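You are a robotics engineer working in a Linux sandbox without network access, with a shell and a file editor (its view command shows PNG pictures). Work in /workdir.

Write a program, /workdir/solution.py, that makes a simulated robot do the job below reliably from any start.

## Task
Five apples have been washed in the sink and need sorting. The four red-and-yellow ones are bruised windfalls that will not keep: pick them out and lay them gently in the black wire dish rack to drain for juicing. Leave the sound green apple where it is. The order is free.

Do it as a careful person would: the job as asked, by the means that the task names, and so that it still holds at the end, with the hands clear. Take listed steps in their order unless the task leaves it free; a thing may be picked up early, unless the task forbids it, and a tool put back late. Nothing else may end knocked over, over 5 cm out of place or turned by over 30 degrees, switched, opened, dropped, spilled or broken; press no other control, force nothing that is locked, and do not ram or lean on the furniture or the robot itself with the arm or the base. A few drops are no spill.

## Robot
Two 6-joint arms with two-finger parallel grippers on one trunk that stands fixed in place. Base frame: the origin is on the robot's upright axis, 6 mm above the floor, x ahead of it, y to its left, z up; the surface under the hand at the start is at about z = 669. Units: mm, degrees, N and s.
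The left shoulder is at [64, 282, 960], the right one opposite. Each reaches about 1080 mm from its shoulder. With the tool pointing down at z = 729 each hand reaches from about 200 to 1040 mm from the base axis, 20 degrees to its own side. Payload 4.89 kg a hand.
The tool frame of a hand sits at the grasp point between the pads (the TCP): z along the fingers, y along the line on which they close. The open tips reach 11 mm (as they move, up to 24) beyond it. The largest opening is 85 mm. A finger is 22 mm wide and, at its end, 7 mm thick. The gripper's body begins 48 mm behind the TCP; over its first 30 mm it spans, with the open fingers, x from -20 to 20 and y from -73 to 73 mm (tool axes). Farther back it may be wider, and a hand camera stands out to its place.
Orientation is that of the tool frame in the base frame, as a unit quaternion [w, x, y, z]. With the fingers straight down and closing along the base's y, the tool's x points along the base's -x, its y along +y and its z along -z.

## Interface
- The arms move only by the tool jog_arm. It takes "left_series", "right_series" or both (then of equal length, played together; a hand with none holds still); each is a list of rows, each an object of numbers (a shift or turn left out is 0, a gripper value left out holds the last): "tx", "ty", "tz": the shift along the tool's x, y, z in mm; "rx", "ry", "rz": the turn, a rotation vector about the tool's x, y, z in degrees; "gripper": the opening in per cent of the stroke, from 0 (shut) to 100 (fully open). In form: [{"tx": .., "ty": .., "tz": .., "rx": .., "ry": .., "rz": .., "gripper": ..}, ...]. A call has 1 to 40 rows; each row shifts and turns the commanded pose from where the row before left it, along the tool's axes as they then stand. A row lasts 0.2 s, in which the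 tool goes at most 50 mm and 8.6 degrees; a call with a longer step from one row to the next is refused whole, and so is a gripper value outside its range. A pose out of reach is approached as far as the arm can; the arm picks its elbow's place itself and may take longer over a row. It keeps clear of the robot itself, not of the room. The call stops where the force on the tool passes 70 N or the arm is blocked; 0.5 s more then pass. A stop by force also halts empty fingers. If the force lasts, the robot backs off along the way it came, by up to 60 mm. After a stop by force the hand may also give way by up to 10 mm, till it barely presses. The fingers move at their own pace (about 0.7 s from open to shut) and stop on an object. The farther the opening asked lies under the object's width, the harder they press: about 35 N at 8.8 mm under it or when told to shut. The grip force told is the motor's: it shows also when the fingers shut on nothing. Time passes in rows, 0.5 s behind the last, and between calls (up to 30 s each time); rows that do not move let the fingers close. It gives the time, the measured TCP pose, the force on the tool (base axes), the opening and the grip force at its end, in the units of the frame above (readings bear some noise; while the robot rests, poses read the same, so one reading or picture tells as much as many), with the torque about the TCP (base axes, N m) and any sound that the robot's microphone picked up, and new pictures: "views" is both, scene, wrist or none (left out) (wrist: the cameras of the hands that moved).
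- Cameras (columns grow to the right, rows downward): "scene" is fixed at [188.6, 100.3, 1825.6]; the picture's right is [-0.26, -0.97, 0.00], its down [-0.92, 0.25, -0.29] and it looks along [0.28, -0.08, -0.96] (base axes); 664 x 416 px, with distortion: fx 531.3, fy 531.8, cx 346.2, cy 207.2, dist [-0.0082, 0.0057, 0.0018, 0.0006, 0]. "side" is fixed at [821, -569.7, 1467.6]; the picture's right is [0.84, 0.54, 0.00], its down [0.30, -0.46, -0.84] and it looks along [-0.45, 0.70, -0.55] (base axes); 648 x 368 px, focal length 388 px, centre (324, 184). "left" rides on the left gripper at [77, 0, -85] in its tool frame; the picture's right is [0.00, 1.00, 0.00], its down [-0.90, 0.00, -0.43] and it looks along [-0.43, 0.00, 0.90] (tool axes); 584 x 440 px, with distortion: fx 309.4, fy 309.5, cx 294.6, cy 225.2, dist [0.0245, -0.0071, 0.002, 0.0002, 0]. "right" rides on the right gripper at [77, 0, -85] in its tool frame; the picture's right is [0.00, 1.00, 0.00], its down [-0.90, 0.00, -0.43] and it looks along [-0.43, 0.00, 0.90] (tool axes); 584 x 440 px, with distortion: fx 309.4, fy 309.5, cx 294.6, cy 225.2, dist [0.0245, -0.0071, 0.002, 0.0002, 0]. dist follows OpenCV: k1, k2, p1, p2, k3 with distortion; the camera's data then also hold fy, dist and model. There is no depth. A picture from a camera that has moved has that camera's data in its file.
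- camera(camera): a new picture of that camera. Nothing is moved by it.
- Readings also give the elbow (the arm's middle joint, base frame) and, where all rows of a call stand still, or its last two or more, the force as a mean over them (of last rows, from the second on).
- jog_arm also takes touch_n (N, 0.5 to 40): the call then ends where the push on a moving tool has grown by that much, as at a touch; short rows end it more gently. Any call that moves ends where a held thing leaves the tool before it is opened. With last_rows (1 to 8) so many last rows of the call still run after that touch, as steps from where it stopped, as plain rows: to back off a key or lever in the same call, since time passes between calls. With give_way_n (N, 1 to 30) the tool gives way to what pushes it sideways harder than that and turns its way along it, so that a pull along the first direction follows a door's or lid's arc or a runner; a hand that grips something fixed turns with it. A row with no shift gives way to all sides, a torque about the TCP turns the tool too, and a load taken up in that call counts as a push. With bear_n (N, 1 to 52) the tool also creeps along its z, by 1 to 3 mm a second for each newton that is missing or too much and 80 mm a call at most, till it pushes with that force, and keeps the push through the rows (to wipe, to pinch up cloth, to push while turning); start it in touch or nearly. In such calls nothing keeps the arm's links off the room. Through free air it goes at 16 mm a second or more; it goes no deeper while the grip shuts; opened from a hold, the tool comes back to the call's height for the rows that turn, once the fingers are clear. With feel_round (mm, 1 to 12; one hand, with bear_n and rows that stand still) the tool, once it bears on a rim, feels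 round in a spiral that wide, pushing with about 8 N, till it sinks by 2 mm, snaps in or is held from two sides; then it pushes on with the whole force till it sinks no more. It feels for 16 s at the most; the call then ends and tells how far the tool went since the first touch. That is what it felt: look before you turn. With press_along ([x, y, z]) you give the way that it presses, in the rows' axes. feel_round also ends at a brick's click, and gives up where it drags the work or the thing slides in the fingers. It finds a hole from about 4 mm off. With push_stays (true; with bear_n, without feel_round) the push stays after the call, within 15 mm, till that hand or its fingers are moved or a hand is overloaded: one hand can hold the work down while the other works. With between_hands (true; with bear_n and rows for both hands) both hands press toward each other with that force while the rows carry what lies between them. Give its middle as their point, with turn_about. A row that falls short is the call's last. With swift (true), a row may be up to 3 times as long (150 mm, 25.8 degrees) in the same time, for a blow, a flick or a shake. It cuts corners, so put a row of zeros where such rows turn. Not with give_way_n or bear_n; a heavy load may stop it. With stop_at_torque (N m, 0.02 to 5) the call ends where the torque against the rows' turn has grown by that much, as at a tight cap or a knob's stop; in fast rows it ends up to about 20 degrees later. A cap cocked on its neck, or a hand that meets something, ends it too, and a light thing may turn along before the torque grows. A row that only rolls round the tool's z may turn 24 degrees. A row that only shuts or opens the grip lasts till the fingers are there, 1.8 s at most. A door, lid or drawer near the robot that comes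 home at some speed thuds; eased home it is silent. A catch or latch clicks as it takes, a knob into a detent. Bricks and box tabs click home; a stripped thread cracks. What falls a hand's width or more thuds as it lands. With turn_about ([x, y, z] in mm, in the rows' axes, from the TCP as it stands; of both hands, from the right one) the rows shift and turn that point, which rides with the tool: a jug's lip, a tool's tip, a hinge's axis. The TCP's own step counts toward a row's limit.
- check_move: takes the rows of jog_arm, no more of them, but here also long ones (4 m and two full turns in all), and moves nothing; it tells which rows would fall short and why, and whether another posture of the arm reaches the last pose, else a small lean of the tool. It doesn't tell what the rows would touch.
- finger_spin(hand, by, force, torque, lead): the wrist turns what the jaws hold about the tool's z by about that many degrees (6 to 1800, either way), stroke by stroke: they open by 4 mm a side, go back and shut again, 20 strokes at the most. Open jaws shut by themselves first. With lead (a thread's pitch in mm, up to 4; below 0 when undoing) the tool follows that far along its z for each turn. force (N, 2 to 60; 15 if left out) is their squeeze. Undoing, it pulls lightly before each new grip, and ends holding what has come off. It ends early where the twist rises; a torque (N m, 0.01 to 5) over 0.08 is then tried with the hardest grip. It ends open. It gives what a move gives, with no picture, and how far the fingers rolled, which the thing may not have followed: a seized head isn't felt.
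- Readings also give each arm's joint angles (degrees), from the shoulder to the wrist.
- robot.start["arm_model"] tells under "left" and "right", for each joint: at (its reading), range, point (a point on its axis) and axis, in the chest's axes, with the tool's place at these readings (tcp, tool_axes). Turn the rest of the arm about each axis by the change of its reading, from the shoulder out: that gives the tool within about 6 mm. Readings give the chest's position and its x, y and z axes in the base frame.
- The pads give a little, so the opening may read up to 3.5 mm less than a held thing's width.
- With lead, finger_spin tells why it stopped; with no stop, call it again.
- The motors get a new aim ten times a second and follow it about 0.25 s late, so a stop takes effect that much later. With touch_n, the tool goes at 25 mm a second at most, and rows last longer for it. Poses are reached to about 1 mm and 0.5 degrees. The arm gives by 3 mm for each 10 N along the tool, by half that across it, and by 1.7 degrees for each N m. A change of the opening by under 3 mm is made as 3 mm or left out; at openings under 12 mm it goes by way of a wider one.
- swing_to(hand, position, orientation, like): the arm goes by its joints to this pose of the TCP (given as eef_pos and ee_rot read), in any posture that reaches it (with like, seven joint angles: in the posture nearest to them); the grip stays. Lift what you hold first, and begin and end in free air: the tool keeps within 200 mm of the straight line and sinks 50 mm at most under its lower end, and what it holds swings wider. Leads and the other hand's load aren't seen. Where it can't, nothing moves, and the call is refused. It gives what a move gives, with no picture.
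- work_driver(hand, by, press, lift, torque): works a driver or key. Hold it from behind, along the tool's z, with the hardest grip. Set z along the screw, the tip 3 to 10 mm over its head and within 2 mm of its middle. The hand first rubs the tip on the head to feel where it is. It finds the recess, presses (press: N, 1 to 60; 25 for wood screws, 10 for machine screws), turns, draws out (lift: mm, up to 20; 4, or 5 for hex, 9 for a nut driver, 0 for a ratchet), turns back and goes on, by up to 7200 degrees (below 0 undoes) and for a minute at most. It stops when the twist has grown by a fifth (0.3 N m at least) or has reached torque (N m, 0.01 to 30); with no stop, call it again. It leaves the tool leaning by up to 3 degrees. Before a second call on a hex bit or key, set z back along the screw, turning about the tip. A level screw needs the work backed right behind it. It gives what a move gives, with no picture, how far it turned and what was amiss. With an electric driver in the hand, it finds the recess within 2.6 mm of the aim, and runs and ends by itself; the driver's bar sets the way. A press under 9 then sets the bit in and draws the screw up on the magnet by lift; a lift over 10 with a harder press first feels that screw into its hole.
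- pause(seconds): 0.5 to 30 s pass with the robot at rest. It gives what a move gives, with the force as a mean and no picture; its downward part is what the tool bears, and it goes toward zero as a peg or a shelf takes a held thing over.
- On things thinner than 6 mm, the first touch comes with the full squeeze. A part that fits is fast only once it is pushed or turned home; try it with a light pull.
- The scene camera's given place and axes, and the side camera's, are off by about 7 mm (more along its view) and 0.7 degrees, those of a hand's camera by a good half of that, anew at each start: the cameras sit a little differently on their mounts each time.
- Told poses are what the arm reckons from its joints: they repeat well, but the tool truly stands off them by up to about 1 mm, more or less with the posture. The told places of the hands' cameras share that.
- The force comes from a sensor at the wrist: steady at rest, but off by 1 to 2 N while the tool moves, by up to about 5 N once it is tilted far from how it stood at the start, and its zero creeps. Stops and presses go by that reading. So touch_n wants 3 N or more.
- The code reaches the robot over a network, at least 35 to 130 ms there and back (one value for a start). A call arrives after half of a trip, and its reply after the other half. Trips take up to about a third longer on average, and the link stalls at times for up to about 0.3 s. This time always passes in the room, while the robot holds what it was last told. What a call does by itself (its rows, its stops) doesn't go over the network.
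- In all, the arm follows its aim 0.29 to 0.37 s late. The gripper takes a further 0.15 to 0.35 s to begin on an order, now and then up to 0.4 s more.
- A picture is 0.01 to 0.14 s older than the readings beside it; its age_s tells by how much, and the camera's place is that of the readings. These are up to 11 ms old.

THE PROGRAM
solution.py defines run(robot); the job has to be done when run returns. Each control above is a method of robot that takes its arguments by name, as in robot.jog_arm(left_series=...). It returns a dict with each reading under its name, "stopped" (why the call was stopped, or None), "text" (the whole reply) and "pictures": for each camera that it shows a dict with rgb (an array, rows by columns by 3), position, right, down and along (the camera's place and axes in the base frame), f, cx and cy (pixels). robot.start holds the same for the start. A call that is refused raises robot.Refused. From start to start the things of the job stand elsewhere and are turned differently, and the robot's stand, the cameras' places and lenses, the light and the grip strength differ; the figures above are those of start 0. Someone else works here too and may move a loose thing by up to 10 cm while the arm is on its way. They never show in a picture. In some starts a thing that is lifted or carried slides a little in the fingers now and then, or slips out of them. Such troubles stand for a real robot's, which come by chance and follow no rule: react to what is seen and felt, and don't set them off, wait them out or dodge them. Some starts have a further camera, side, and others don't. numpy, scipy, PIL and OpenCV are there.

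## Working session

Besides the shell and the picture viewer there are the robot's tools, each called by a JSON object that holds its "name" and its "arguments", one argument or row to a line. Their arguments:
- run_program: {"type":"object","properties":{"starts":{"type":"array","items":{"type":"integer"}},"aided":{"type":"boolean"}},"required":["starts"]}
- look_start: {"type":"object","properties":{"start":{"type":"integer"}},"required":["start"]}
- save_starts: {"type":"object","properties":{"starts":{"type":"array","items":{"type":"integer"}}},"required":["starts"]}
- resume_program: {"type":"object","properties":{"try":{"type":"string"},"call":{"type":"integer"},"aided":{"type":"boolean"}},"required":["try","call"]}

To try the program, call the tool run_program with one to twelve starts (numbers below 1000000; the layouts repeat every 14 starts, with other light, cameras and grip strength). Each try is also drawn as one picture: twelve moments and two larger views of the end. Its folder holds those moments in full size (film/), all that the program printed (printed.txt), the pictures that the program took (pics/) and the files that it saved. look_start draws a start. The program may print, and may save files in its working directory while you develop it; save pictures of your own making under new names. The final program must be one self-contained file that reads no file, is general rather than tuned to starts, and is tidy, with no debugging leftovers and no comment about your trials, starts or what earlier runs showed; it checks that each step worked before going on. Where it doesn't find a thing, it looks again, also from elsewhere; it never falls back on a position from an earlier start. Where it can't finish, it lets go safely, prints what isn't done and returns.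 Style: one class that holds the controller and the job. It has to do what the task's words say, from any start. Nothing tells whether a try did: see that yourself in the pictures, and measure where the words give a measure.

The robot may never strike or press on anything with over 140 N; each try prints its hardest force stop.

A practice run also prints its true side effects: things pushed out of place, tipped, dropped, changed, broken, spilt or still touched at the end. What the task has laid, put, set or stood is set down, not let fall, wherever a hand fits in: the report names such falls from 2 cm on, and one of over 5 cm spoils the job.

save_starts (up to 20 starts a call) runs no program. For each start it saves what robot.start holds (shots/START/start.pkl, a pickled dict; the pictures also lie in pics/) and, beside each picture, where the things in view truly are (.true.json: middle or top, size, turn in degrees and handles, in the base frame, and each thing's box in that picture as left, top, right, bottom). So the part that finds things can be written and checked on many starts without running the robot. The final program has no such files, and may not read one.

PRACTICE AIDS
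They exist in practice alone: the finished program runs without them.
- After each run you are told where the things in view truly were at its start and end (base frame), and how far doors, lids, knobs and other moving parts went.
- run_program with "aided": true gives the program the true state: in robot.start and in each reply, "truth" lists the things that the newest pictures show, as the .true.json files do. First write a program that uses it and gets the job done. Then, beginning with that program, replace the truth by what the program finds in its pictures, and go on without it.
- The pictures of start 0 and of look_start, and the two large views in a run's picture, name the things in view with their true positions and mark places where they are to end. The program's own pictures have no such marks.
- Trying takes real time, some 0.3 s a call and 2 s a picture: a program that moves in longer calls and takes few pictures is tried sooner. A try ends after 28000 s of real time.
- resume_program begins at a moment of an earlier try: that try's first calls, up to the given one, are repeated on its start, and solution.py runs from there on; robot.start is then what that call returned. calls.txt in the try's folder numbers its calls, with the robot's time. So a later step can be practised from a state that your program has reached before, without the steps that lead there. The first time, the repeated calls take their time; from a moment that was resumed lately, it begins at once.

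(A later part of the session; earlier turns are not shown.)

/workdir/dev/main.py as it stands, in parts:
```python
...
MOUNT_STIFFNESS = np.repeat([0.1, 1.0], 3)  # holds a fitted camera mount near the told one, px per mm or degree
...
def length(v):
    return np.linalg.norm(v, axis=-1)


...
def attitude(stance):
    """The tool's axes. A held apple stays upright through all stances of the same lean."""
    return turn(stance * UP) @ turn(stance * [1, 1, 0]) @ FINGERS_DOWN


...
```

{"name": "run_program", "arguments": {
  "starts": [106,107,108,109,110,111,112,113,114,115,116,117]
}}

```text
start 106: the program ran to its end; ended at 352 s after 158 calls; force stops 0; side effects: none; picture: runs/011_start106/film.png
truly, at the start (base frame, mm): windfall apple middle [454.0, -9.0, 715.0], turned -176.0 degrees; dish rack top [359.0, 171.0, 859.0], turned -178.0 degrees; windfall apple middle [464.0, -169.0, 715.0], turned -176.0 degrees; windfall apple middle [571.0, 7.0, 715.0], turned -165.0 degrees; windfall apple middle [703.0, -113.0, 715.0], turned -42.0 degrees; cutlery pot middle [472.0, 102.0, 917.0], turned -174.0 degrees; dish rack middle [417.0, 174.0, 891.0], turned -178.0 degrees; swivel spout middle [776.0, -311.0, 1100.0], turned to 0.0 degrees (shut -50.0, open 30.0); sponge pot middle [782.0, 288.0, 899.0], turned -176.0 degrees
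truly, at the end (base frame, mm): windfall apple middle [407.0, 238.0, 893.0], turned 100.0 degrees; dish rack top [359.0, 171.0, 859.0], turned -178.0 degrees; windfall apple middle [376.0, 115.0, 891.0], turned -84.0 degrees; windfall apple middle [319.0, 237.0, 888.0], turned -160.0 degrees; windfall apple middle [306.0, 110.0, 886.0], turned -58.0 degrees
truly, parts that move: swivel spout turns from -50 (shut) to 30 (open) degrees: 0 at the start, 0 to 0 on the way, 0 at the end; tap lever turns from 0 (shut) to 50 (open) degrees: -0 at the start, -0 to -0 on the way, -0 at the end
Done: the four windfalls lie in the dish rack.
END 351.9 r9 r9 r4 r6  [43 57] [  7 -66] [113  58] [ 95 -68]

start 107: the program ran to its end; ended at 363 s after 164 calls; force stops 0; side effects: none; picture: runs/011_start107/film.png
truly, at the start (base frame, mm): windfall apple middle [453.0, 61.0, 698.0], turned 12.0 degrees; dish rack top [438.0, 263.0, 855.0], turned -174.0 degrees; windfall apple middle [450.0, -103.0, 698.0], turned -174.0 degrees; windfall apple middle [611.0, 64.0, 698.0], turned 15.0 degrees; windfall apple middle [661.0, -53.0, 698.0], turned 130.0 degrees; swivel spout middle [751.0, -235.0, 1083.0], turned to 0.0 degrees (shut -50.0, open 30.0); cutlery pot middle [549.0, 214.0, 906.0], turned -166.0 degrees; dish rack middle [498.0, 269.0, 884.0], turned -174.0 degrees; sponge pot middle [735.0, 364.0, 883.0], turned -174.0 degrees; tap lever middle [816.0, -264.0, 878.0], turned to -0.0 degrees (shut 0.0, open 50.0)
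truly, at the end (base frame, mm): windfall apple middle [400.0, 325.0, 886.0], turned 39.0 degrees; dish rack top [438.0, 263.0, 855.0], turned -174.0 degrees; windfall apple middle [461.0, 210.0, 886.0], turned -106.0 degrees; windfall apple middle [486.0, 333.0, 886.0], turned -15.0 degrees; windfall apple middle [389.0, 197.0, 886.0], turned 105.0 degrees
truly, parts that move: swivel spout turns from -50 (shut) to 30 (open) degrees: 0 at the start, 0 to 0 on the way, 0 at the end; tap lever turns from 0 (shut) to 50 (open) degrees: -0 at the start, -0 to -0 on the way, -0 at the end
SLIDE 253.1 75.2 1.1
Done: the four windfalls lie in the dish rack.
END 363.0 r9 r9 r4 r4  [  4 -66] [114  61] [43 56] [ 90 -65]

start 108: the program ran to its end; ended at 380 s after 164 calls; force stops 0; side effects: none; picture: runs/011_start108/film.png
truly, at the start (base frame, mm): windfall apple middle [469.0, -80.0, 710.0], turned 110.0 degrees; dish rack top [426.0, 196.0, 867.0], turned -178.0 degrees; windfall apple middle [471.0, -184.0, 710.0], turned 175.0 degrees; windfall apple middle [588.0, -27.0, 711.0], turned 101.0 degrees; windfall apple middle [709.0, -100.0, 711.0], turned -179.0 degrees; swivel spout middle [746.0, -373.0, 1096.0], turned to 0.0 degrees (shut -50.0, open 30.0); cutlery pot middle [534.0, 139.0, 918.0], turned -171.0 degrees; dish rack middle [486.0, 198.0, 896.0], turned -178.0 degrees; tap lever middle [805.0, -414.0, 890.0], turned to -0.0 degrees (shut 0.0, open 50.0); sponge pot middle [846.0, 218.0, 895.0], turned 175.0 degrees
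truly, at the end (base frame, mm): windfall apple middle [468.0, 281.0, 891.0], turned 39.0 degrees; dish rack top [425.0, 198.0, 864.0], turned -178.0 degrees; windfall apple middle [360.0, 165.0, 898.0], turned -108.0 degrees; windfall apple middle [380.0, 283.0, 890.0], turned 156.0 degrees; windfall apple middle [425.0, 166.0, 902.0], turned -165.0 degrees
truly, parts that move: swivel spout turns from -50 (shut) to 30 (open) degrees: 0 at the start, 0 to 0 on the way, 0 at the end; tap lever turns from 0 (shut) to 50 (open) degrees: -0 at the start, -0 to -0 on the way, -0 at the end
SLIDE 71.4 67.2 2.2
SLIDE 164.4 75.6 0.1
NOSTAY 30
SLIDE 327.3 74.3 1.1
Done: the four windfalls lie in the dish rack.
END 379.5 l8 r9 r4 r3  [102 -85] [58 34] [ 13 -79] [123  33]

start 109: the program ran to its end; ended at 344 s after 149 calls; force stops 0; side effects: none; picture: runs/011_start109/film.png
truly, at the start (base frame, mm): windfall apple middle [404.0, 0.0, 695.0], turned -175.0 degrees; dish rack top [401.0, 257.0, 852.0], turned -177.0 degrees; windfall apple middle [419.0, -159.0, 695.0], turned -175.0 degrees; windfall apple middle [593.0, -38.0, 696.0], turned -53.0 degrees; windfall apple middle [639.0, -135.0, 696.0], turned -172.0 degrees; swivel spout middle [737.0, -292.0, 1081.0], turned to 0.0 degrees (shut -50.0, open 30.0); cutlery pot middle [509.0, 204.0, 903.0], turned -169.0 degrees; dish rack middle [461.0, 261.0, 881.0], turned -177.0 degrees; sponge pot middle [724.0, 307.0, 880.0], turned -175.0 degrees
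truly, at the end (base frame, mm): windfall apple middle [366.0, 321.0, 883.0], turned 105.0 degrees; dish rack top [401.0, 257.0, 852.0], turned -177.0 degrees; windfall apple middle [424.0, 203.0, 883.0], turned -75.0 degrees; windfall apple middle [351.0, 195.0, 884.0], turned 57.0 degrees; windfall apple middle [451.0, 326.0, 884.0], turned -55.0 degrees
truly, parts that move: swivel spout turns from -50 (shut) to 30 (open) degrees: 0 at the start, 0 to 0 on the way, 0 at the end; tap lever turns from 0 (shut) to 50 (open) degrees: -0 at the start, -0 to -0 on the way, -0 at the end; gas bottle valve turns from 0 (shut) to 180 (open) degrees: 0 at the start, 0 to 0 on the way, 0 at the end
Done: the four windfalls lie in the dish rack.
END 343.9 l7 l11 l3 r10  [113  59] [40 55] [ 90 -66] [  6 -66]

start 110: the program ran to its end; ended at 366 s after 163 calls; force stops 0; side effects: none; picture: runs/011_start110/film.png
truly, at the start (base frame, mm): windfall apple middle [387.0, 30.0, 709.0], turned 121.0 degrees; dish rack top [398.0, 266.0, 866.0], turned -173.0 degrees; windfall apple middle [425.0, -62.0, 709.0], turned 117.0 degrees; windfall apple middle [615.0, 65.0, 710.0], turned -110.0 degrees; windfall apple middle [618.0, -28.0, 709.0], turned 101.0 degrees; swivel spout middle [719.0, -227.0, 1094.0], turned to 0.0 degrees (shut -50.0, open 30.0); cutlery pot middle [509.0, 219.0, 917.0], turned -165.0 degrees; dish rack middle [458.0, 274.0, 895.0], turned -173.0 degrees; sponge pot middle [693.0, 372.0, 894.0], turned -173.0 degrees; tap lever middle [785.0, -254.0, 889.0], turned to -0.0 degrees (shut 0.0, open 50.0)
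truly, at the end (base frame, mm): windfall apple middle [360.0, 328.0, 897.0], turned 91.0 degrees; dish rack top [398.0, 266.0, 866.0], turned -173.0 degrees; windfall apple middle [352.0, 201.0, 897.0], turned -152.0 degrees; windfall apple middle [445.0, 338.0, 898.0], turned -64.0 degrees; windfall apple middle [422.0, 212.0, 897.0], turned -48.0 degrees
truly, parts that move: swivel spout turns from -50 (shut) to 30 (open) degrees: 0 at the start, 0 to 0 on the way, 0 at the end; tap lever turns from 0 (shut) to 50 (open) degrees: -0 at the start, -0 to -0 on the way, -0 at the end
Done: the four windfalls lie in the dish rack.
END 365.7 l8 l11 r5 r5  [113  60] [43 57] [  4 -66] [ 90 -65]

start 111: the program ran to its end; ended at 401 s after 194 calls; force stops 0; side effects: none; picture: runs/011_start111/film.png
truly, at the start (base frame, mm): windfall apple middle [402.0, 96.0, 703.0], turned -173.0 degrees; dish rack top [307.0, 270.0, 855.0], turned -85.0 degrees; windfall apple middle [421.0, -62.0, 703.0], turned -173.0 degrees; windfall apple middle [498.0, 113.0, 704.0], turned -163.0 degrees; windfall apple middle [637.0, 22.0, 704.0], turned -112.0 degrees; cutlery pot middle [360.0, 383.0, 899.0], turned -76.0 degrees; swivel spout middle [728.0, -189.0, 1089.0], turned to 0.0 degrees (shut -50.0, open 30.0); dish rack middle [302.0, 331.0, 879.0], turned -85.0 degrees; sponge pot middle [700.0, 410.0, 888.0], turned -173.0 degrees
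truly, at the end (base frame, mm): windfall apple middle [230.0, 318.0, 876.0], turned 16.0 degrees; dish rack top [305.0, 269.0, 852.0], turned -86.0 degrees; windfall apple middle [342.0, 219.0, 887.0], turned -56.0 degrees; windfall apple middle [222.0, 236.0, 879.0], turned -55.0 degrees; windfall apple middle [333.0, 299.0, 890.0], turned -83.0 degrees
truly, parts that move: swivel spout turns from -50 (shut) to 30 (open) degrees: 0 at the start, 0 to 0 on the way, 0 at the end; tap lever turns from 0 (shut) to 50 (open) degrees: -0 at the start, -0 to -0 on the way, -0 at the end
NOSTAY 30
Done: the four windfalls lie in the dish rack.
END 401.4 l6 l9 r5 r9  [  6 -69] [31 32] [ 87 -84] [112  35]

start 112: the program ran to its end; ended at 337 s after 148 calls; force stops 0; side effects: none; picture: runs/011_start112/film.png
truly, at the start (base frame, mm): windfall apple middle [441.0, 89.0, 704.0], turned -175.0 degrees; dish rack top [565.0, 343.0, 861.0], turned 13.0 degrees; windfall apple middle [456.0, -71.0, 704.0], turned -175.0 degrees; windfall apple middle [639.0, 102.0, 705.0], turned 3.0 degrees; windfall apple middle [695.0, 1.0, 704.0], turned -148.0 degrees; swivel spout middle [774.0, -205.0, 1089.0], turned to 0.0 degrees (shut -50.0, open 30.0); cutlery pot middle [450.0, 377.0, 912.0], turned 21.0 degrees; dish rack middle [507.0, 329.0, 890.0], turned 13.0 degrees
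truly, at the end (base frame, mm): windfall apple middle [529.0, 269.0, 892.0], turned 108.0 degrees; dish rack top [565.0, 343.0, 861.0], turned 13.0 degrees; windfall apple middle [533.0, 395.0, 892.0], turned 106.0 degrees; windfall apple middle [610.0, 290.0, 893.0], turned 32.0 degrees; windfall apple middle [605.0, 413.0, 892.0], turned -138.0 degrees
truly, parts that move: swivel spout turns from -50 (shut) to 30 (open) degrees: 0 at the start, 0 to 0 on the way, 0 at the end; tap lever turns from 0 (shut) to 50 (open) degrees: -0 at the start, -0 to -0 on the way, -0 at the end; gas bottle valve turns from 0 (shut) to 180 (open) degrees: 0 at the start, 0 to 0 on the way, 0 at the end
Done: the four windfalls lie in the dish rack.
END 336.6 l7 l12 r5 r8  [  8 -64] [ 92 -62] [42 59] [116  60]

start 113: the program ran to its end; ended at 377 s after 163 calls; force stops 0; side effects: none; picture: runs/011_start113/film.png
truly, at the start (base frame, mm): windfall apple middle [438.0, -41.0, 710.0], turned -15.0 degrees; dish rack top [491.0, 248.0, 867.0], turned -10.0 degrees; windfall apple middle [461.0, -126.0, 710.0], turned -177.0 degrees; windfall apple middle [665.0, 10.0, 710.0], turned -16.0 degrees; windfall apple middle [666.0, -108.0, 710.0], turned 174.0 degrees; cutlery pot middle [399.0, 326.0, 917.0], turned -2.0 degrees; swivel spout middle [762.0, -271.0, 1095.0], turned to 0.0 degrees (shut -50.0, open 30.0); dish rack middle [432.0, 259.0, 895.0], turned -10.0 degrees
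truly, at the end (base frame, mm): windfall apple middle [509.0, 179.0, 898.0], turned 101.0 degrees; dish rack top [491.0, 248.0, 867.0], turned -10.0 degrees; windfall apple middle [553.0, 299.0, 898.0], turned 50.0 degrees; windfall apple middle [427.0, 196.0, 898.0], turned -26.0 degrees; windfall apple middle [482.0, 308.0, 898.0], turned 13.0 degrees
truly, parts that move: swivel spout turns from -50 (shut) to 30 (open) degrees: 0 at the start, 0 to 0 on the way, 0 at the end; tap lever turns from 0 (shut) to 50 (open) degrees: -0 at the start, -0 to -0 on the way, -0 at the end
Done: the four windfalls lie in the dish rack.
END 377.1 r9 r11 r4 r4  [  7 -62] [ 91 -65] [112  62] [41 57]

start 114: the program ran to its end; ended at 338 s after 149 calls; force stops 0; side effects: none; picture: runs/011_start114/film.png
truly, at the start (base frame, mm): windfall apple middle [446.0, -151.0, 698.0], turned 133.0 degrees; dish rack top [480.0, 205.0, 855.0], turned -8.0 degrees; windfall apple middle [551.0, -189.0, 697.0], turned 100.0 degrees; windfall apple middle [658.0, -48.0, 698.0], turned 106.0 degrees; windfall apple middle [668.0, -171.0, 698.0], turned 175.0 degrees; swivel spout middle [721.0, -345.0, 1083.0], turned to 0.0 degrees (shut -50.0, open 30.0); cutlery pot middle [387.0, 277.0, 905.0], turned 5.0 degrees; dish rack middle [420.0, 214.0, 883.0], turned -8.0 degrees; sponge pot middle [754.0, 254.0, 882.0], turned -179.0 degrees; tap lever middle [784.0, -378.0, 877.0], turned to -0.0 degrees (shut 0.0, open 50.0)
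truly, at the end (base frame, mm): windfall apple middle [472.0, 263.0, 886.0], turned 132.0 degrees; dish rack top [480.0, 205.0, 855.0], turned -8.0 degrees; windfall apple middle [500.0, 139.0, 885.0], turned -109.0 degrees; windfall apple middle [418.0, 151.0, 886.0], turned 126.0 degrees; windfall apple middle [541.0, 260.0, 886.0], turned -36.0 degrees
truly, parts that move: swivel spout turns from -50 (shut) to 30 (open) degrees: 0 at the start, 0 to 0 on the way, 0 at the end; tap lever turns from 0 (shut) to 50 (open) degrees: -0 at the start, -0 to -0 on the way, -0 at the end; gas bottle valve turns from 0 (shut) to 180 (open) degrees: 0 at the start, 0 to 0 on the way, 0 at the end
Done: the four windfalls lie in the dish rack.
END 338.0 l5 l5 r11 r5  [  7 -62] [ 91 -62] [45 56] [114  64]

start 115: the program ran to its end; ended at 371 s after 165 calls; force stops 0; side effects: none; picture: runs/011_start115/film.png
truly, at the start (base frame, mm): windfall apple middle [481.0, -3.0, 711.0], turned 163.0 degrees; dish rack top [589.0, 267.0, 868.0], turned 88.0 degrees; windfall apple middle [427.0, -163.0, 711.0], turned 175.0 degrees; windfall apple middle [618.0, -34.0, 712.0], turned -5.0 degrees; windfall apple middle [603.0, -117.0, 712.0], turned -92.0 degrees; cutlery pot middle [526.0, 164.0, 919.0], turned 96.0 degrees; dish rack middle [587.0, 207.0, 897.0], turned 88.0 degrees; swivel spout middle [708.0, -349.0, 1097.0], turned to 0.0 degrees (shut -50.0, open 30.0); sponge pot middle [801.0, 243.0, 896.0], turned 175.0 degrees
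truly, at the end (base frame, mm): windfall apple middle [652.0, 295.0, 899.0], turned 80.0 degrees; windfall apple middle [654.0, 210.0, 899.0], turned 50.0 degrees; windfall apple middle [530.0, 320.0, 900.0], turned -39.0 degrees; windfall apple middle [529.0, 252.0, 899.0], turned 60.0 degrees
truly, parts that move: swivel spout turns from -50 (shut) to 30 (open) degrees: 0 at the start, 0 to 0 on the way, 0 at the end; tap lever turns from 0 (shut) to 50 (open) degrees: -0 at the start, -0 to -0 on the way, -0 at the end
Done: the four windfalls lie in the dish rack.
END 371.0 l12 r13 r5 r7  [ 90 -63] [  5 -67] [43 58] [112  59]

start 116: the program ran to its end; ended at 369 s after 163 calls; force stops 0; side effects: none; picture: runs/011_start116/film.png
truly, at the start (base frame, mm): windfall apple middle [400.0, -29.0, 715.0], turned -99.0 degrees; dish rack top [472.0, 144.0, 863.0], turned -29.0 degrees; windfall apple middle [400.0, -192.0, 714.0], turned 175.0 degrees; windfall apple middle [610.0, -99.0, 715.0], turned 112.0 degrees; windfall apple middle [550.0, -205.0, 715.0], turned 175.0 degrees; swivel spout middle [678.0, -378.0, 1100.0], turned to 0.0 degrees (shut -50.0, open 30.0); cutlery pot middle [405.0, 235.0, 918.0], turned -22.0 degrees; dish rack middle [419.0, 171.0, 892.0], turned -29.0 degrees; tap lever middle [737.0, -418.0, 894.0], turned to -0.0 degrees (shut 0.0, open 50.0)
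truly, at the end (base frame, mm): windfall apple middle [475.0, 179.0, 901.0], turned -108.0 degrees; dish rack top [472.0, 144.0, 863.0], turned -29.0 degrees; windfall apple middle [452.0, 57.0, 891.0], turned -10.0 degrees; windfall apple middle [392.0, 109.0, 889.0], turned 111.0 degrees; windfall apple middle [531.0, 145.0, 901.0], turned 21.0 degrees
truly, parts that move: swivel spout turns from -50 (shut) to 30 (open) degrees: 0 at the start, 0 to 0 on the way, 0 at the end; tap lever turns from 0 (shut) to 50 (open) degrees: -0 at the start, -0 to -0 on the way, -0 at the end
Done: the four windfalls lie in the dish rack.
END 369.4 l9 r16 r4 r5  [  8 -67] [ 85 -84] [46 33] [111  31]

start 117: the program ran to its end; ended at 377 s after 162 calls; force stops 0; side effects: none; picture: runs/011_start117/film.png
truly, at the start (base frame, mm): windfall apple middle [480.0, -73.0, 702.0], turned -11.0 degrees; dish rack top [494.0, 199.0, 859.0], turned -176.0 degrees; windfall apple middle [560.0, -162.0, 702.0], turned -176.0 degrees; windfall apple middle [697.0, 9.0, 702.0], turned -176.0 degrees; windfall apple middle [727.0, -124.0, 702.0], turned -158.0 degrees; swivel spout middle [794.0, -307.0, 1087.0], turned to 0.0 degrees (shut -50.0, open 30.0); cutlery pot middle [603.0, 147.0, 910.0], turned -168.0 degrees; dish rack middle [553.0, 203.0, 888.0], turned -176.0 degrees; sponge pot middle [792.0, 292.0, 887.0], turned -176.0 degrees; tap lever middle [859.0, -337.0, 882.0], turned to -0.0 degrees (shut 0.0, open 50.0)
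truly, at the end (base frame, mm): windfall apple middle [459.0, 260.0, 890.0], turned -52.0 degrees; windfall apple middle [542.0, 265.0, 890.0], turned -5.0 degrees; windfall apple middle [516.0, 142.0, 890.0], turned 95.0 degrees; windfall apple middle [445.0, 134.0, 890.0], turned 150.0 degrees
truly, parts that move: swivel spout turns from -50 (shut) to 30 (open) degrees: 0 at the start, 0 to 0 on the way, 0 at the end; tap lever turns from 0 (shut) to 50 (open) degrees: -0 at the start, -0 to -0 on the way, -0 at the end
Done: the four windfalls lie in the dish rack.
END 376.9 r9 r9 r3 r5  [114  61] [42 57] [ 90 -64] [  6 -63]
```

```bash
cd /workdir/dev; cat > tmargin.py <<'E'
import re,glob,json,sys
from main import *
np.set_printoptions(precision=1,suppress=True,linewidth=200)
T={8:[[454,-9],[464,-169],[571,7],[703,-113]]}
for f in glob.glob('../shots/*/pics/*.true.json'):
    d=json.load(open(f)); d=d if isinstance(d,list) else next(v for v in d.values() if isinstance(v,list))
    T.setdefault(int(f.split('/')[2])%14,[]).extend(t['centre'][:2] for t in d if 'windfall' in t['name'] and 'centre' in t)
for f in sorted(sum((glob.glob(f'../runs/{p}_*/log.txt') for p in sys.argv[1:]),[])):
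    n=int(re.search(r'start(\d+)',f)[1]); L=open(f).read().split('\n'); out=[];lay=[]
    for i,l in enumerate(L):
        if "'gripper': 77.2" in l:
            j=i-1
            while ' go ' not in L[j]: j-=1
            p=np.array(re.search(r'\[(.*?)\]',L[j])[1].split(),float); at=np.array(eval(re.search(r'\[.*?\]',l)[0]))
            t=np.array(T[n%14]); e=t[length(t-at[:2]).argmin()]-at[:2]
            e=np.r_[e,0]@attitude(p[3:]); out.append(f'{L[j].split()[1]}({e[0]:+.0f},{e[1]:+.0f})')
        if ' go 1.5 ' in l:
            k=0;alt=''
            for m in L[i+1:i+20]:
                if 'alt' in m: alt=re.search(r'alt (\S+)',m)[1]
                if "'tz': 1.0" in m: k+=1
                if 'gripper' in m: break
            lay.append(f'{alt}/{k}')
    cal=[re.search(r'\] +([\d.]+) pot',l)[1] for l in L if 'RACK' in l]
    mo=[np.array(re.search(r'mount \[(.*?)\]',l)[1].split(),float) for l in L if 'RACK' in l]
    g=[float(l.split()[-1]) for l in L if ' go 30 ' in l or ' go 15 ' in l and 'SHORT' not in l]
    print(n,*out,'|',*lay,'|',*cal,'| m',round(max(length(m*MOUNT_STIFFNESS) for m in mo),1),'| grip',min(g),max(g))
E
python3 tmargin.py 009 011; grep -B3 -A4 SLIDE ../runs/011_start108/log.txt | tr -s ' ' | cut -c1-130 | tail -18
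```

```text
100 l(-0,-0) l(-1,-1) r(-2,-0) r(-1,+0) | 6.4/0 3.7/1 6.2/0 4.4/0 | 0.65 0.58 0.41 | m 1.0 | grip 5.8 18.7
101 l(+0,+1) r(-1,+0) r(+0,+1) r(+0,-1) | 3.0/5 3.1/4 2.9/5 3.1/4 | 0.64 0.74 | m 0.7 | grip 15.0 17.6
102 l(+1,+1) r(+1,-0) r(+1,-2) r(-0,-1) | 3.3/2 3.1/8 2.2/3 2.7/3 | 0.72 0.65 | m 1.0 | grip 15.0 20.2
103 r(+0,-1) r(-2,-1) r(+1,-2) r(+0,-0) | 2.8/2 -26.4/3 2.8/4 3.1/4 | 0.78 0.77 | m 0.8 | grip 22.6 25.2
104 r(-0,+1) r(-2,-0) r(-1,-0) r(-1,-0) | 3.1/3 2.6/2 2.7/2 3.3/2 | 0.72 0.8 | m 1.0 | grip 16.0 21.2
105 r(-2,+0) r(-1,-0) r(-2,+1) r(-3,+2) | 3.2/1 3.1/1 5.1/0 4.0/0 | 0.78 0.68 | m 1.2 | grip 21.3 22.2
36 l(-1,+0) l(-2,-1) r(-1,+0) r(-2,-1) | 3.8/2 3.1/1 2.8/3 2.9/1 | 0.68 0.61 | m 0.5 | grip 16.9 24.2
106 r(-0,-2) r(-3,-1) r(-3,-1) r(-2,-0) | 4.4/0 6.0/0 5.2/0 5.4/0 | 0.68 0.66 | m 1.4 | grip 6.0 17.6
107 r(-1,-0) r(+0,+1) r(-1,-1) r(+1,-0) | 1.7/9 3.3/1 3.3/3 -0.3/0 | 0.77 0.63 | m 0.8 | grip 18.6 22.8
108 l(+0,-0) r(-1,-1) r(+0,-0) r(-1,+1) | 2.8/0 2.4/1 2.2/3 3.4/1 | 0.71 0.64 0.58 | m 0.9 | grip 14.7 23.9
109 l(+1,-0) l(-2,-0) l(-1,-1) r(-1,+0) | 3.1/2 4.3/0 3.2/2 3.9/1 | 0.6 0.62 | m 0.9 | grip 16.2 19.7
110 l(+0,+0) l(-0,+1) r(-1,+0) r(-1,+1) | 3.2/3 3.0/2 3.6/3 2.8/2 | 0.79 0.64 | m 0.9 | grip 20.1 21.9
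111 l(-3,+2) l(+0,-0) r(-1,-0) r(+0,+0) | 3.1/3 3.0/2 2.9/11 3.6/1 | 0.57 0.55 0.5 | m 0.6 | grip 13.6 23.1
112 l(-2,+0) l(-2,+0) r(-2,-1) r(-2,-1) | 3.4/1 3.4/2 3.1/2 2.9/2 | 0.71 0.71 | m 0.7 | grip 17.0 20.9
113 r(-0,-0) r(-2,-0) r(-1,-1) r(-1,+0) | 3.6/1 3.0/2 3.5/1 3.0/1 | 0.74 0.71 | m 1.0 | grip 12.9 21.5
114 l(-1,-1) l(-2,-0) r(-3,-1) r(-2,-1) | 4.1/1 4.6/0 4.6/0 3.8/1 | 0.58 0.65 | m 0.9 | grip 18.4 23.0
115 l(-0,-0) r(-0,-0) r(-1,-0) r(+3,+1) | 2.8/2 3.3/4 3.4/3 3.3/4 | 0.72 0.68 | m 0.7 | grip 13.7 21.0
116 l(-2,+0) r(-2,+1) r(-2,-1) r(-2,-1) | 4.1/1 4.0/1 4.8/0 5.6/0 | 0.75 0.7 | m 1.1 | grip 10.3 20.0
117 r(+1,+0) r(-0,+0) r(+0,-1) r(+1,-1) | 2.9/3 -13.6/4 2.9/5 3.3/4 | 0.72 0.76 | m 0.9 | grip 14.3 17.3
--
 pic 19 w[709. -99. 716.]/1.00/0.99
 158.8 r go 5 [696.4 -91.7 768.8 0. -15. -30. ] [ 0.6 -0.3 0. ] [-0.1, -0.1, 0.3] 80.4 0.1 
 162.3 r go 5 [708.7 -98.8 715.8 0. -15. -30. ] [-1. 0.7 -0.9] [0.3, 0.3, 0.7] 80.4 0.1 
SLIDE [708.7, -98.5, 715.6] 75.6 0.1
 jog {'gripper': 77.2} [708.7, -98.5, 715.6] [0.04, 0.08, 1.02] 75.6 0.1 stopped in row 1 (right hand): the held thing left the to
 jog {'gripper': 82.5} [708.6, -98.4, 715.6] [-0.08, 0.44, 0.64] 70.8 0.0 
 jog {'gripper': 76.8} [708.3, -98.4, 715.8] [-0.19, 0.48, 0.8] 66.8 6.9 
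 jog {'gripper': 68.6} [708.1, -98.4, 715.9] [-0.4, 0.45, 1.07] 66.4 23.5 
--
 pic 36 w[470. -81. 716.]/1.00/1.00 G[ 554. -111. 716.]/0.77/1.01
 322.0 r go 5 [469.8 -80.7 770.4 0. 0. 140. ] [-0.7 -0.4 0.1] [0.0, 0.8, 0.7] 80.4 0.2 
 325.3 r go 5 [469.8 -80.7 715.9 0. 0. 140. ] [ 0.6 0.5 -0.1] [-0.7, 0.6, 0.6] 80.4 0.1 
SLIDE [470.3, -80.2, 715.7] 74.3 1.1
 jog {'gripper': 77.2} [470.3, -80.2, 715.7] [-0.58, 0.37, 1.15] 74.3 1.1 stopped in row 1 (right hand): the held thing left the t
 jog {'gripper': 80.9} [470.3, -80.2, 715.8] [-0.45, 0.42, 0.79] 70.0 0.1 
 jog {'gripper': 75.9} [470.3, -80.2, 715.9] [-0.58, 0.32, 1.11] 66.8 4.5 
 jog {'gripper': 68.6} [470.3, -80.2, 716.3] [-0.58, 0.23, 1.72] 65.9 23.7 
```

View /workdir/runs/011_start106/film.png

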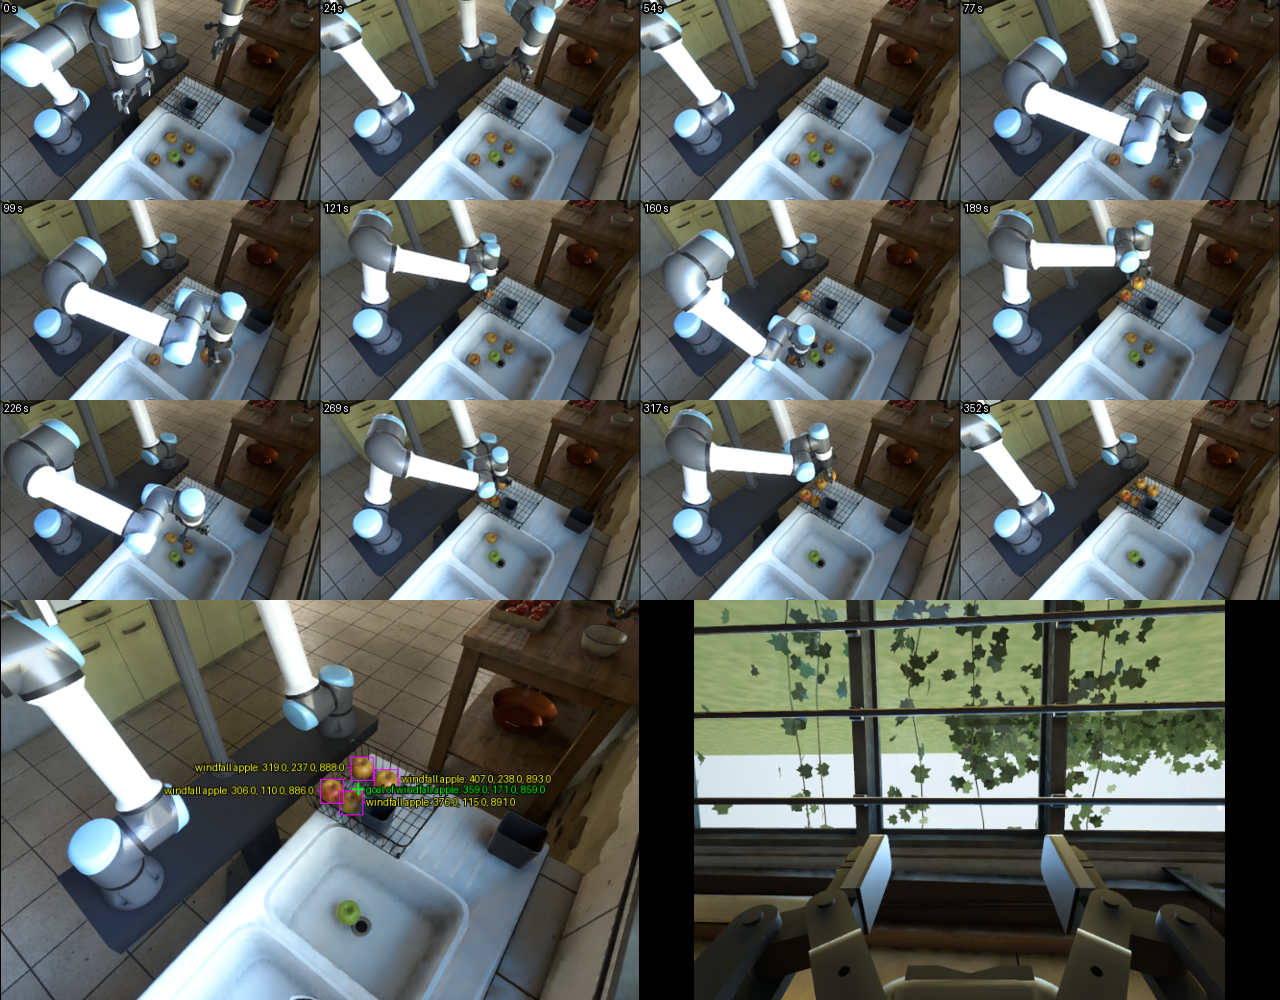

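```bash
cd /workdir/dev && wc -l main.py && sed -n 1,330p main.py
```

```text
993 main.py
"""Moves the four windfall apples from the sink into the wire dish rack and leaves the green one.

Sink, rack and apples are measured by fitting their shapes to the pictures of the hand cameras.
Arm, grip and place in the rack are chosen together, for the room that they leave around hand and
arm. Lengths are in mm, angles in degrees and forces in N. A pose is six numbers: the TCP, then the
hand's stance (its lean about x and y, and its turn about the upright).
"""
from itertools import product
from types import SimpleNamespace

import cv2
import numpy as np
from scipy.ndimage import binary_fill_holes, map_coordinates
from scipy.optimize import least_squares, linear_sum_assignment
from scipy.spatial.transform import Rotation

UP = np.array([0.0, 0.0, 1.0])
HALF_TURN = [0, 0, 0, 0, 0, 180]

# The robot. VIEW_LINE is the camera's line of sight to the part of its picture clear of the fingers.
FINGERS_DOWN = np.diag([-1.0, 1.0, -1.0])
HAND_CAMERA, VIEW_LINE = np.array([77.0, 0.0, -85.0]), np.array([-0.26, 0.0, 0.966])
MOUNT_STIFFNESS = np.repeat([0.1, 1.0], 3)  # holds a fitted camera mount near the told one, px per mm or degree
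UPPER_ARM, FOREARM, WRIST_SIDE, WRIST_LINK, TOOL_LENGTH = 425.0, 392.0, 134.0, 100.0, 242.0
SHOULDER_RADIUS, LINK_RADIUS = 91.0, 56.0
STROKE, OPEN, SQUEEZE, RELEASE = 85.0, 80.0, 5.5, 7.0
LEAST_GRIP = 14.0
ABOVE_ALL = 1230.0
RUN_IN = 135.0  # the hand covers this last stretch to and from an apple along its own axis
BARRED = 1000.0  # the cost of a pose that there is no room for

WINDFALLS = 4
APPLE_RADIUS = 33.3
APPLE_REST = 35.5  # height of an apple's middle over what it lies on

# The sink's frame: origin in the drain of the apples' basin, x to the wall, y to the drainboard.
BASIN_DEPTH = 165.0
COUNTER_FRONT, COUNTER_BACK, COUNTER_END = -272.0, 307.0, 447.0
BASIN_LEVELS = [0, 30, 60, 110, 165]  # at these heights: the basin's half length, half width and corner radius
BASIN_WALL = [[150, 179, 187, 195, 202], [105, 134, 144, 152, 154], [50, 50, 70, 102, 102]]
OTHER_DRAIN = np.array([0.0, -372.5, 0.0])
BACK_CORNER = np.array([150.0, 280.0, BASIN_DEPTH + 105])  # kept clear for what stands behind the rack
TAP, TAP_WAY = np.array([264.0, -225.0, BASIN_DEPTH]), np.array([-0.98, -0.2, 0.0])
SPOUT_ARC = np.array([[0, 0], [0, 240], [20, 285], [60, 308], [112, 316], [165, 303], [200, 275], [232, 222]])

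# The rack's frame: origin in the middle of its floor, x along it toward the plate prongs.
RACK_FLOOR, RACK_RIM, RACK_FEET = np.array([150.0, 115.0, 0.0]), np.array([170.0, 125.0, 78.0]), 21.0
PRONG_X, PRONG_Y, PRONG_HALF, PRONG_TOP = np.arange(20.0, 141.0, 20.0), -10.0, 30.0, 39.0
POT_FOOT, POT_TOP, POT_HEIGHT = np.array([35.0, 28.0]), np.array([42.5, 35.0]), 101.0
BAY_MIDDLE, BAY_HALF = np.array([60.0, 0.0, 0.0]), np.array([72.0, 92.0])  # the part beyond the cutlery pot
BERTHS = np.array([[42.0, 57.0], [113.0, 60.0], [90.0, -64.0], [6.0, -64.0]])  # two on each side of the prongs


def turn(vector):
    """Rotation matrices of rotation vectors."""
    return Rotation.from_rotvec(vector, degrees=True).as_matrix()


def length(v):
    return np.linalg.norm(v, axis=-1)


def unit(v):
    return v / np.maximum(length(v), 1e-9)[..., None]


def frame(origin, axes):
    return SimpleNamespace(origin=np.array(origin, float), axes=np.array(axes, float))


def to_base(f, points):
    return np.asarray(points, float) @ f.axes.T + f.origin


def to_local(f, points):
    return (np.asarray(points, float) - f.origin) @ f.axes


def nudged(f, step):
    """The frame shifted by step[:3] and turned by step[3:], both in its own axes."""
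    return frame(to_base(f, step[:3]), f.axes @ turn(step[3:6]))


def facing(f, like):
    """The frame, turned half round if its x runs against that of the other."""
    return f if f.axes[:, 0] @ like.axes[:, 0] > 0 else nudged(f, HALF_TURN)


def grid(*axes):
    return np.stack(np.meshgrid(*axes, indexing="ij"), -1).reshape(-1, len(axes)).astype(float)


def sample(image, pixels, outside=0.0):
    return map_coordinates(image, [pixels[..., 1], pixels[..., 0]], order=1, cval=outside)


def rounded_box(xy, half, corner):
    """Signed distance to a rectangle with round corners; below 0 inside."""
    q = np.abs(xy) - half + np.expand_dims(corner, -1)
    return length(np.maximum(q, 0)) + np.minimum(q.max(-1), 0) - corner


def line_gap(points, a, b):
    """Distance to the straight piece from a to b."""
    share = ((points - a) * (b - a)).sum(-1) / ((b - a) ** 2).sum(-1)
    return length(points - a - np.clip(share, 0, 1)[..., None] * (b - a))


def attitude(stance):
    """The tool's axes. A held apple stays upright through all stances of the same lean."""
    return turn(stance * UP) @ turn(stance * [1, 1, 0]) @ FINGERS_DOWN


def shifted(poses, shift):
    return np.concatenate([poses[..., :3] + shift, poses[..., 3:]], -1)


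def backed(poses, distance):
    """Poses drawn back along the tool's own axis."""
    return shifted(poses, -distance * attitude(poses[..., 3:])[..., 2])


class AppleSorter:
    """Controller and job. A step that does not work raises RuntimeError; the job then looks afresh."""

    def __init__(self, robot):
        self.robot, self.state = robot, robot.start
        self.arms = [
            SimpleNamespace(name=name, sign=sign, mount=np.zeros(6), calibrated=False,
                            base=np.add(robot.start["chest position"], robot.start["arm_model"][name]["point"][0]),
                            rest=np.array([470.0, sign * 286.0, 1620.0, 0.0, -70.0, 0.0]))
            for name, sign in (("left", 1), ("right", -1))]
        self.sink = self.rack = self.pot = self.held = None
        self.apples, self.dead_ends = [], []
        self.opening = STROKE
        self.wires = self.rack_wires()
        leans = grid(range(-30, 31, 5), range(-30, 31, 5))
        self.leans = leans[length(leans) <= 32]
        self.stances = np.array([[*lean, yaw] for lean in self.leans for yaw in range(-180, 180, 10)])

    # ------------------------------------------------------------------ pictures

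    def look(self):
        """A new picture of the working hand, as maps of lightness, fruit colour, greenness and dark lines."""
        picture = self.robot.camera(camera=self.arm.name)["pictures"][self.arm.name]
        rgb = cv2.GaussianBlur(np.asarray(picture["rgb"], np.float32), (0, 0), 0.8)
        dimmest = rgb.min(2)
        pale = dimmest >= 0.5 * np.percentile(dimmest, 95)
        unclipped = pale & (rgb.max(2) < 250)
        rgb /= np.maximum(np.median(rgb[unclipped if unclipped.sum() > 2000 else pale], 0), 1)
        red, green, blue = np.moveaxis(rgb, 2, 0)
        light, warm = rgb.mean(2), np.maximum(red, green)
        disc = cv2.getStructuringElement(cv2.MORPH_ELLIPSE, (15, 15))
        lines = cv2.morphologyEx(np.log(light + 0.2), cv2.MORPH_BLACKHAT, disc)
        axes = np.array([picture["right"], picture["down"], picture["along"]], float).T
        return SimpleNamespace(
            arm=self.arm,
            tool=self.tool(),
            told=frame(picture["position"], Rotation.from_matrix(axes).as_matrix()),
            lens=np.array([[picture["f"], 0, picture["cx"]],
                           [0, picture.get("fy", picture["f"]), picture["cy"]], [0, 0, 1]], float),
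            dist=np.array(picture.get("dist", np.zeros(5)), float),
            light=light,
            solid=cv2.morphologyEx(light, cv2.MORPH_CLOSE, disc[2:-2, 2:-2]),
            colour=(warm - blue) / (warm + 0.25),
            greenness=(green - red) / (green + red + 0.05),
            lines=cv2.GaussianBlur(lines, (0, 0), 1.1) - cv2.GaussianBlur(lines, (0, 0), 5))

    @staticmethod
    def eye(view):
        """The camera's frame, corrected for how it really sits on its mount."""
        return nudged(view.told, view.arm.mount)

    def project(self, view, points):
        q = to_local(self.eye(view), points)
        depth = np.maximum(q[..., 2], 1.0)
        x, y = q[..., 0] / depth, q[..., 1] / depth
        k1, k2, p1, p2, k3 = view.dist
        r = np.minimum(x * x + y * y, 2.5)
        gain = 1 + r * (k1 + r * (k2 + r * k3)) + 2 * (r < 2.5) * (p1 * y + p2 * x)
        bent = np.stack([x * gain + p2 * r, y * gain + p1 * r], -1)
        return bent * view.lens.diagonal()[:2] + view.lens[:2, 2]

    def rays(self, view, pixels):
        flat = cv2.undistortPoints(np.asarray(pixels, float).reshape(-1, 1, 2), view.lens, view.dist)
        return unit(np.c_[flat[:, 0], np.ones(len(flat))]) @ self.eye(view).axes.T

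    # ------------------------------------------------------------------ finding apples

    def outline(self, view, axis, spread):
        """Fits a ball's outline near the cone (axis, tangent of half its angle); None if there is none."""
        eye = self.eye(view).origin
        around = np.linspace(0, 2 * np.pi, 60, endpoint=False)
        triples = (np.arange(60)[:, None, None] + np.array([[0, 8, 16], [0, 13, 26], [0, 20, 40]])) % 60
        for reach in (0.5, 0.25, 0.15):
            side = unit(np.cross(axis, view.told.axes[:, 0]))
            spokes = np.outer(np.cos(around), side) + np.outer(np.sin(around), np.cross(axis, side))
            steps = spread * np.linspace(1 - reach, 1 + reach, 61)
            fan = unit(axis + spokes[:, None] * steps[:, None])
            profile = sample(view.colour, self.project(view, eye + 100 * fan), np.nan)
            gap = int(np.clip(max(1.5 / view.lens[0, 0], 0.03 * spread) / (steps[1] - steps[0]), 1, 15))
            fall = np.nan_to_num(profile[:, :-2 * gap] - profile[:, 2 * gap:])
            edge, sharp = fan[np.arange(60), fall.argmax(1) + gap], fall.max(1) > 0.07
            a, b, c = np.moveaxis(edge[triples.reshape(-1, 3)], 1, 0)
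            normals = unit(np.cross(b - a, c - a))
            angles = np.arccos(np.clip(np.abs(normals @ edge.T), 0, 1))
            own = np.arccos(np.clip(np.abs((normals * a).sum(1, keepdims=True)), 0, 1))
            agree = sharp & (np.abs(angles - own) < max(0.8 / view.lens[0, 0], 0.05 * spread))
            rim = agree[agree.sum(1).argmax()]
            if rim.sum() < 16:
                return None
            cone = np.linalg.lstsq(edge[rim], np.ones(rim.sum()), rcond=None)[0]
            axis, spread = unit(cone), np.sqrt(max(cone @ cone - 1, 1e-6))
        face = axis + spread * spokes[:, None] * np.linspace(0.3, 0.85, 5)[:, None]
        face = self.project(view, eye + 100 * face)
        fruit = sample(view.colour, face) > 0.22
        if fruit.mean() < 0.55 or rim.mean() < 0.4:
            return None
        distance = APPLE_RADIUS * np.hypot(1, spread) / spread
        return SimpleNamespace(eye=eye, axis=axis, distance=distance, at=eye + distance * axis, whole=rim.mean(),
                               green=np.median(sample(view.greenness, face)[fruit]) > -0.05)

    def spot_apples(self, view):
        """All apples in a picture, each placed by its apparent size."""
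        found = []
        for level in (0.28, 0.4):
            mask = cv2.morphologyEx((view.colour > level).astype(np.uint8), cv2.MORPH_CLOSE, np.ones((5, 5)))
            holes = (binary_fill_holes(mask) & (mask == 0)).astype(np.uint8)
            mask |= holes & ~cv2.morphologyEx(holes, cv2.MORPH_OPEN, np.ones((25, 25)))
            depth = cv2.distanceTransform(np.pad(mask, 1), cv2.DIST_L2, 5)[1:-1, 1:-1].copy()
            for _ in range(30):
                _, radius, _, pixel = cv2.minMaxLoc(depth)
                if radius < 9:
                    break
                cv2.circle(depth, pixel, int(1.3 * radius), 0, -1)
                rays = self.rays(view, pixel + radius * np.array([[0, 0], [1, 0], [0, 1]]))
                apple = self.outline(view, rays[0], length(rays[1:] - rays[0]).max())
                if apple:
                    found.append(apple)
        apples = []
        for apple in sorted(found, key=lambda a: -a.whole):
            if all(length(apple.axis - a.axis) * a.distance > 0.9 * APPLE_RADIUS for a in apples):
                apples.append(apple)
        return apples

    def triangulate_apples(self, views):
        """The middles of the apples that show in more than one picture."""
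        *others, first = sorted(([a for a in self.spot_apples(v) if a.whole > 0.6] for v in views), key=len)
        middles = []
        for apple in first:
            same = [apple] + [a for seen in others for a in seen if length(a.at - apple.at) < 45]
            across = [np.eye(3) - np.outer(a.axis, a.axis) for a in same]
            if np.linalg.eigvalsh(sum(across))[0] > 0.02:
                middle = np.linalg.solve(sum(across), sum(m @ a.eye for m, a in zip(across, same)))
                if max(length(m @ (middle - a.eye)) for m, a in zip(across, same)) < 6:
                    middles.append(middle)
        return np.reshape(middles, (-1, 3))

    def note_apples(self, view):
        """Updates the apples from a picture and returns those seen lying somewhere.

        An apple lies where its line of sight meets a support, if its apparent size agrees with that.
        """
        seen = []
        for apple in self.spot_apples(view):
            in_hand = to_local(view.tool, apple.at)
            if self.held and length(in_hand) < 45:
                self.note_slide(in_hand)
                continue
            scales = np.linspace(0.82, 1.14, 321)
            line = apple.eye + np.outer(scales * apple.distance, apple.axis)
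            miss = np.abs(self.altitude(line)) + 20 * np.abs(scales - 1)
            apple.at = line[miss.argmin()]
            likely = to_local(self.sink, apple.at)[2] < BASIN_DEPTH or self.in_rack(apple.at)
            if miss.min() < 6 and apple.whole > (0.48 if likely else 0.6):
                seen.append(apple)
        for apple in seen:
            others = [a for a in self.apples if length(a.at - apple.at) > 1.5 * APPLE_RADIUS]
            if apple.whole > 0.7 or len(others) == len(self.apples):
                self.apples = others + [apple]
        return seen

    def note_slide(self, in_hand):
        """Takes over how far the held apple has slid since its first picture, if that is clearly seen."""
        if self.held.first_seen is None:
            self.held.first_seen = in_hand
        slide = (in_hand - self.held.first_seen) * [1, 0, 1]
        self.held.middle = slide if length(slide) > 6 else np.zeros(3)

    # ------------------------------------------------------------------ finding the sink

    def fit_sink(self, views, apples):
        """The sink's frame from the apples' height and the counter's front and end; None if unclear."""
        guess = np.r_[np.median(apples[:, :2], 0), np.median(apples[:, 2]) - APPLE_REST]
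        front = grid([COUNTER_FRONT], np.arange(-500, COUNTER_END - 15, 15), [BASIN_DEPTH])
        end = grid(np.arange(COUNTER_FRONT + 15, COUNTER_BACK - 15, 10), [COUNTER_END], [BASIN_DEPTH])

        def slide(sink, edge, outward, shifts):
            points = edge + shifts[:, None, None] * outward
            step = []
            for view in views:
                inner, outer = (sample(view.solid, self.project(view, to_base(sink, points + d * outward)), np.nan)
                                for d in (-2.5, 2.5))
                step.append(np.nan_to_num((inner - outer) / (np.maximum(inner, outer) + 0.3)))
            score = np.sum(step, 0).mean(1)
            return score.max(), shifts[score.argmax()] * outward

        sink = frame(guess, np.eye(3))
        for yaws, shifts in ((np.arange(-30, 30.1, 1.5), np.arange(-180.0, 181, 4)),
                             (np.arange(-1.6, 1.7, 0.2), np.arange(-10.0, 10.1, 0.5))):
            fits = []
            for yaw in yaws:
                turned = nudged(sink, [0, 0, 0, 0, 0, yaw])
                (a, to_front), (b, to_end) = (slide(turned, front, np.array([-1.0, 0, 0]), shifts),
                                              slide(turned, end, np.array([0, 1.0, 0]), shifts))
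                fits.append((a + b, frame(to_base(turned, to_front + to_end), turned.axes)))
            sink = max(fits, key=lambda fit: fit[0])[1]
        return sink if self.drain_shows(views, sink) else None

    def drain_shows(self, views, sink):
        """Whether a dark drain hole is seen where this sink would have one."""
        ring = turn(np.outer(np.arange(0, 360, 30), UP))[:, 0]
        for view in views:
            for drain in (np.zeros(3), OTHER_DRAIN):
                hole, around = (sample(view.light, self.project(view, to_base(sink, drain + r * ring)), np.nan)
                                for r in (9, 38))
                if hole.max() < 0.6 * around.min():
                    return True
        return False
```

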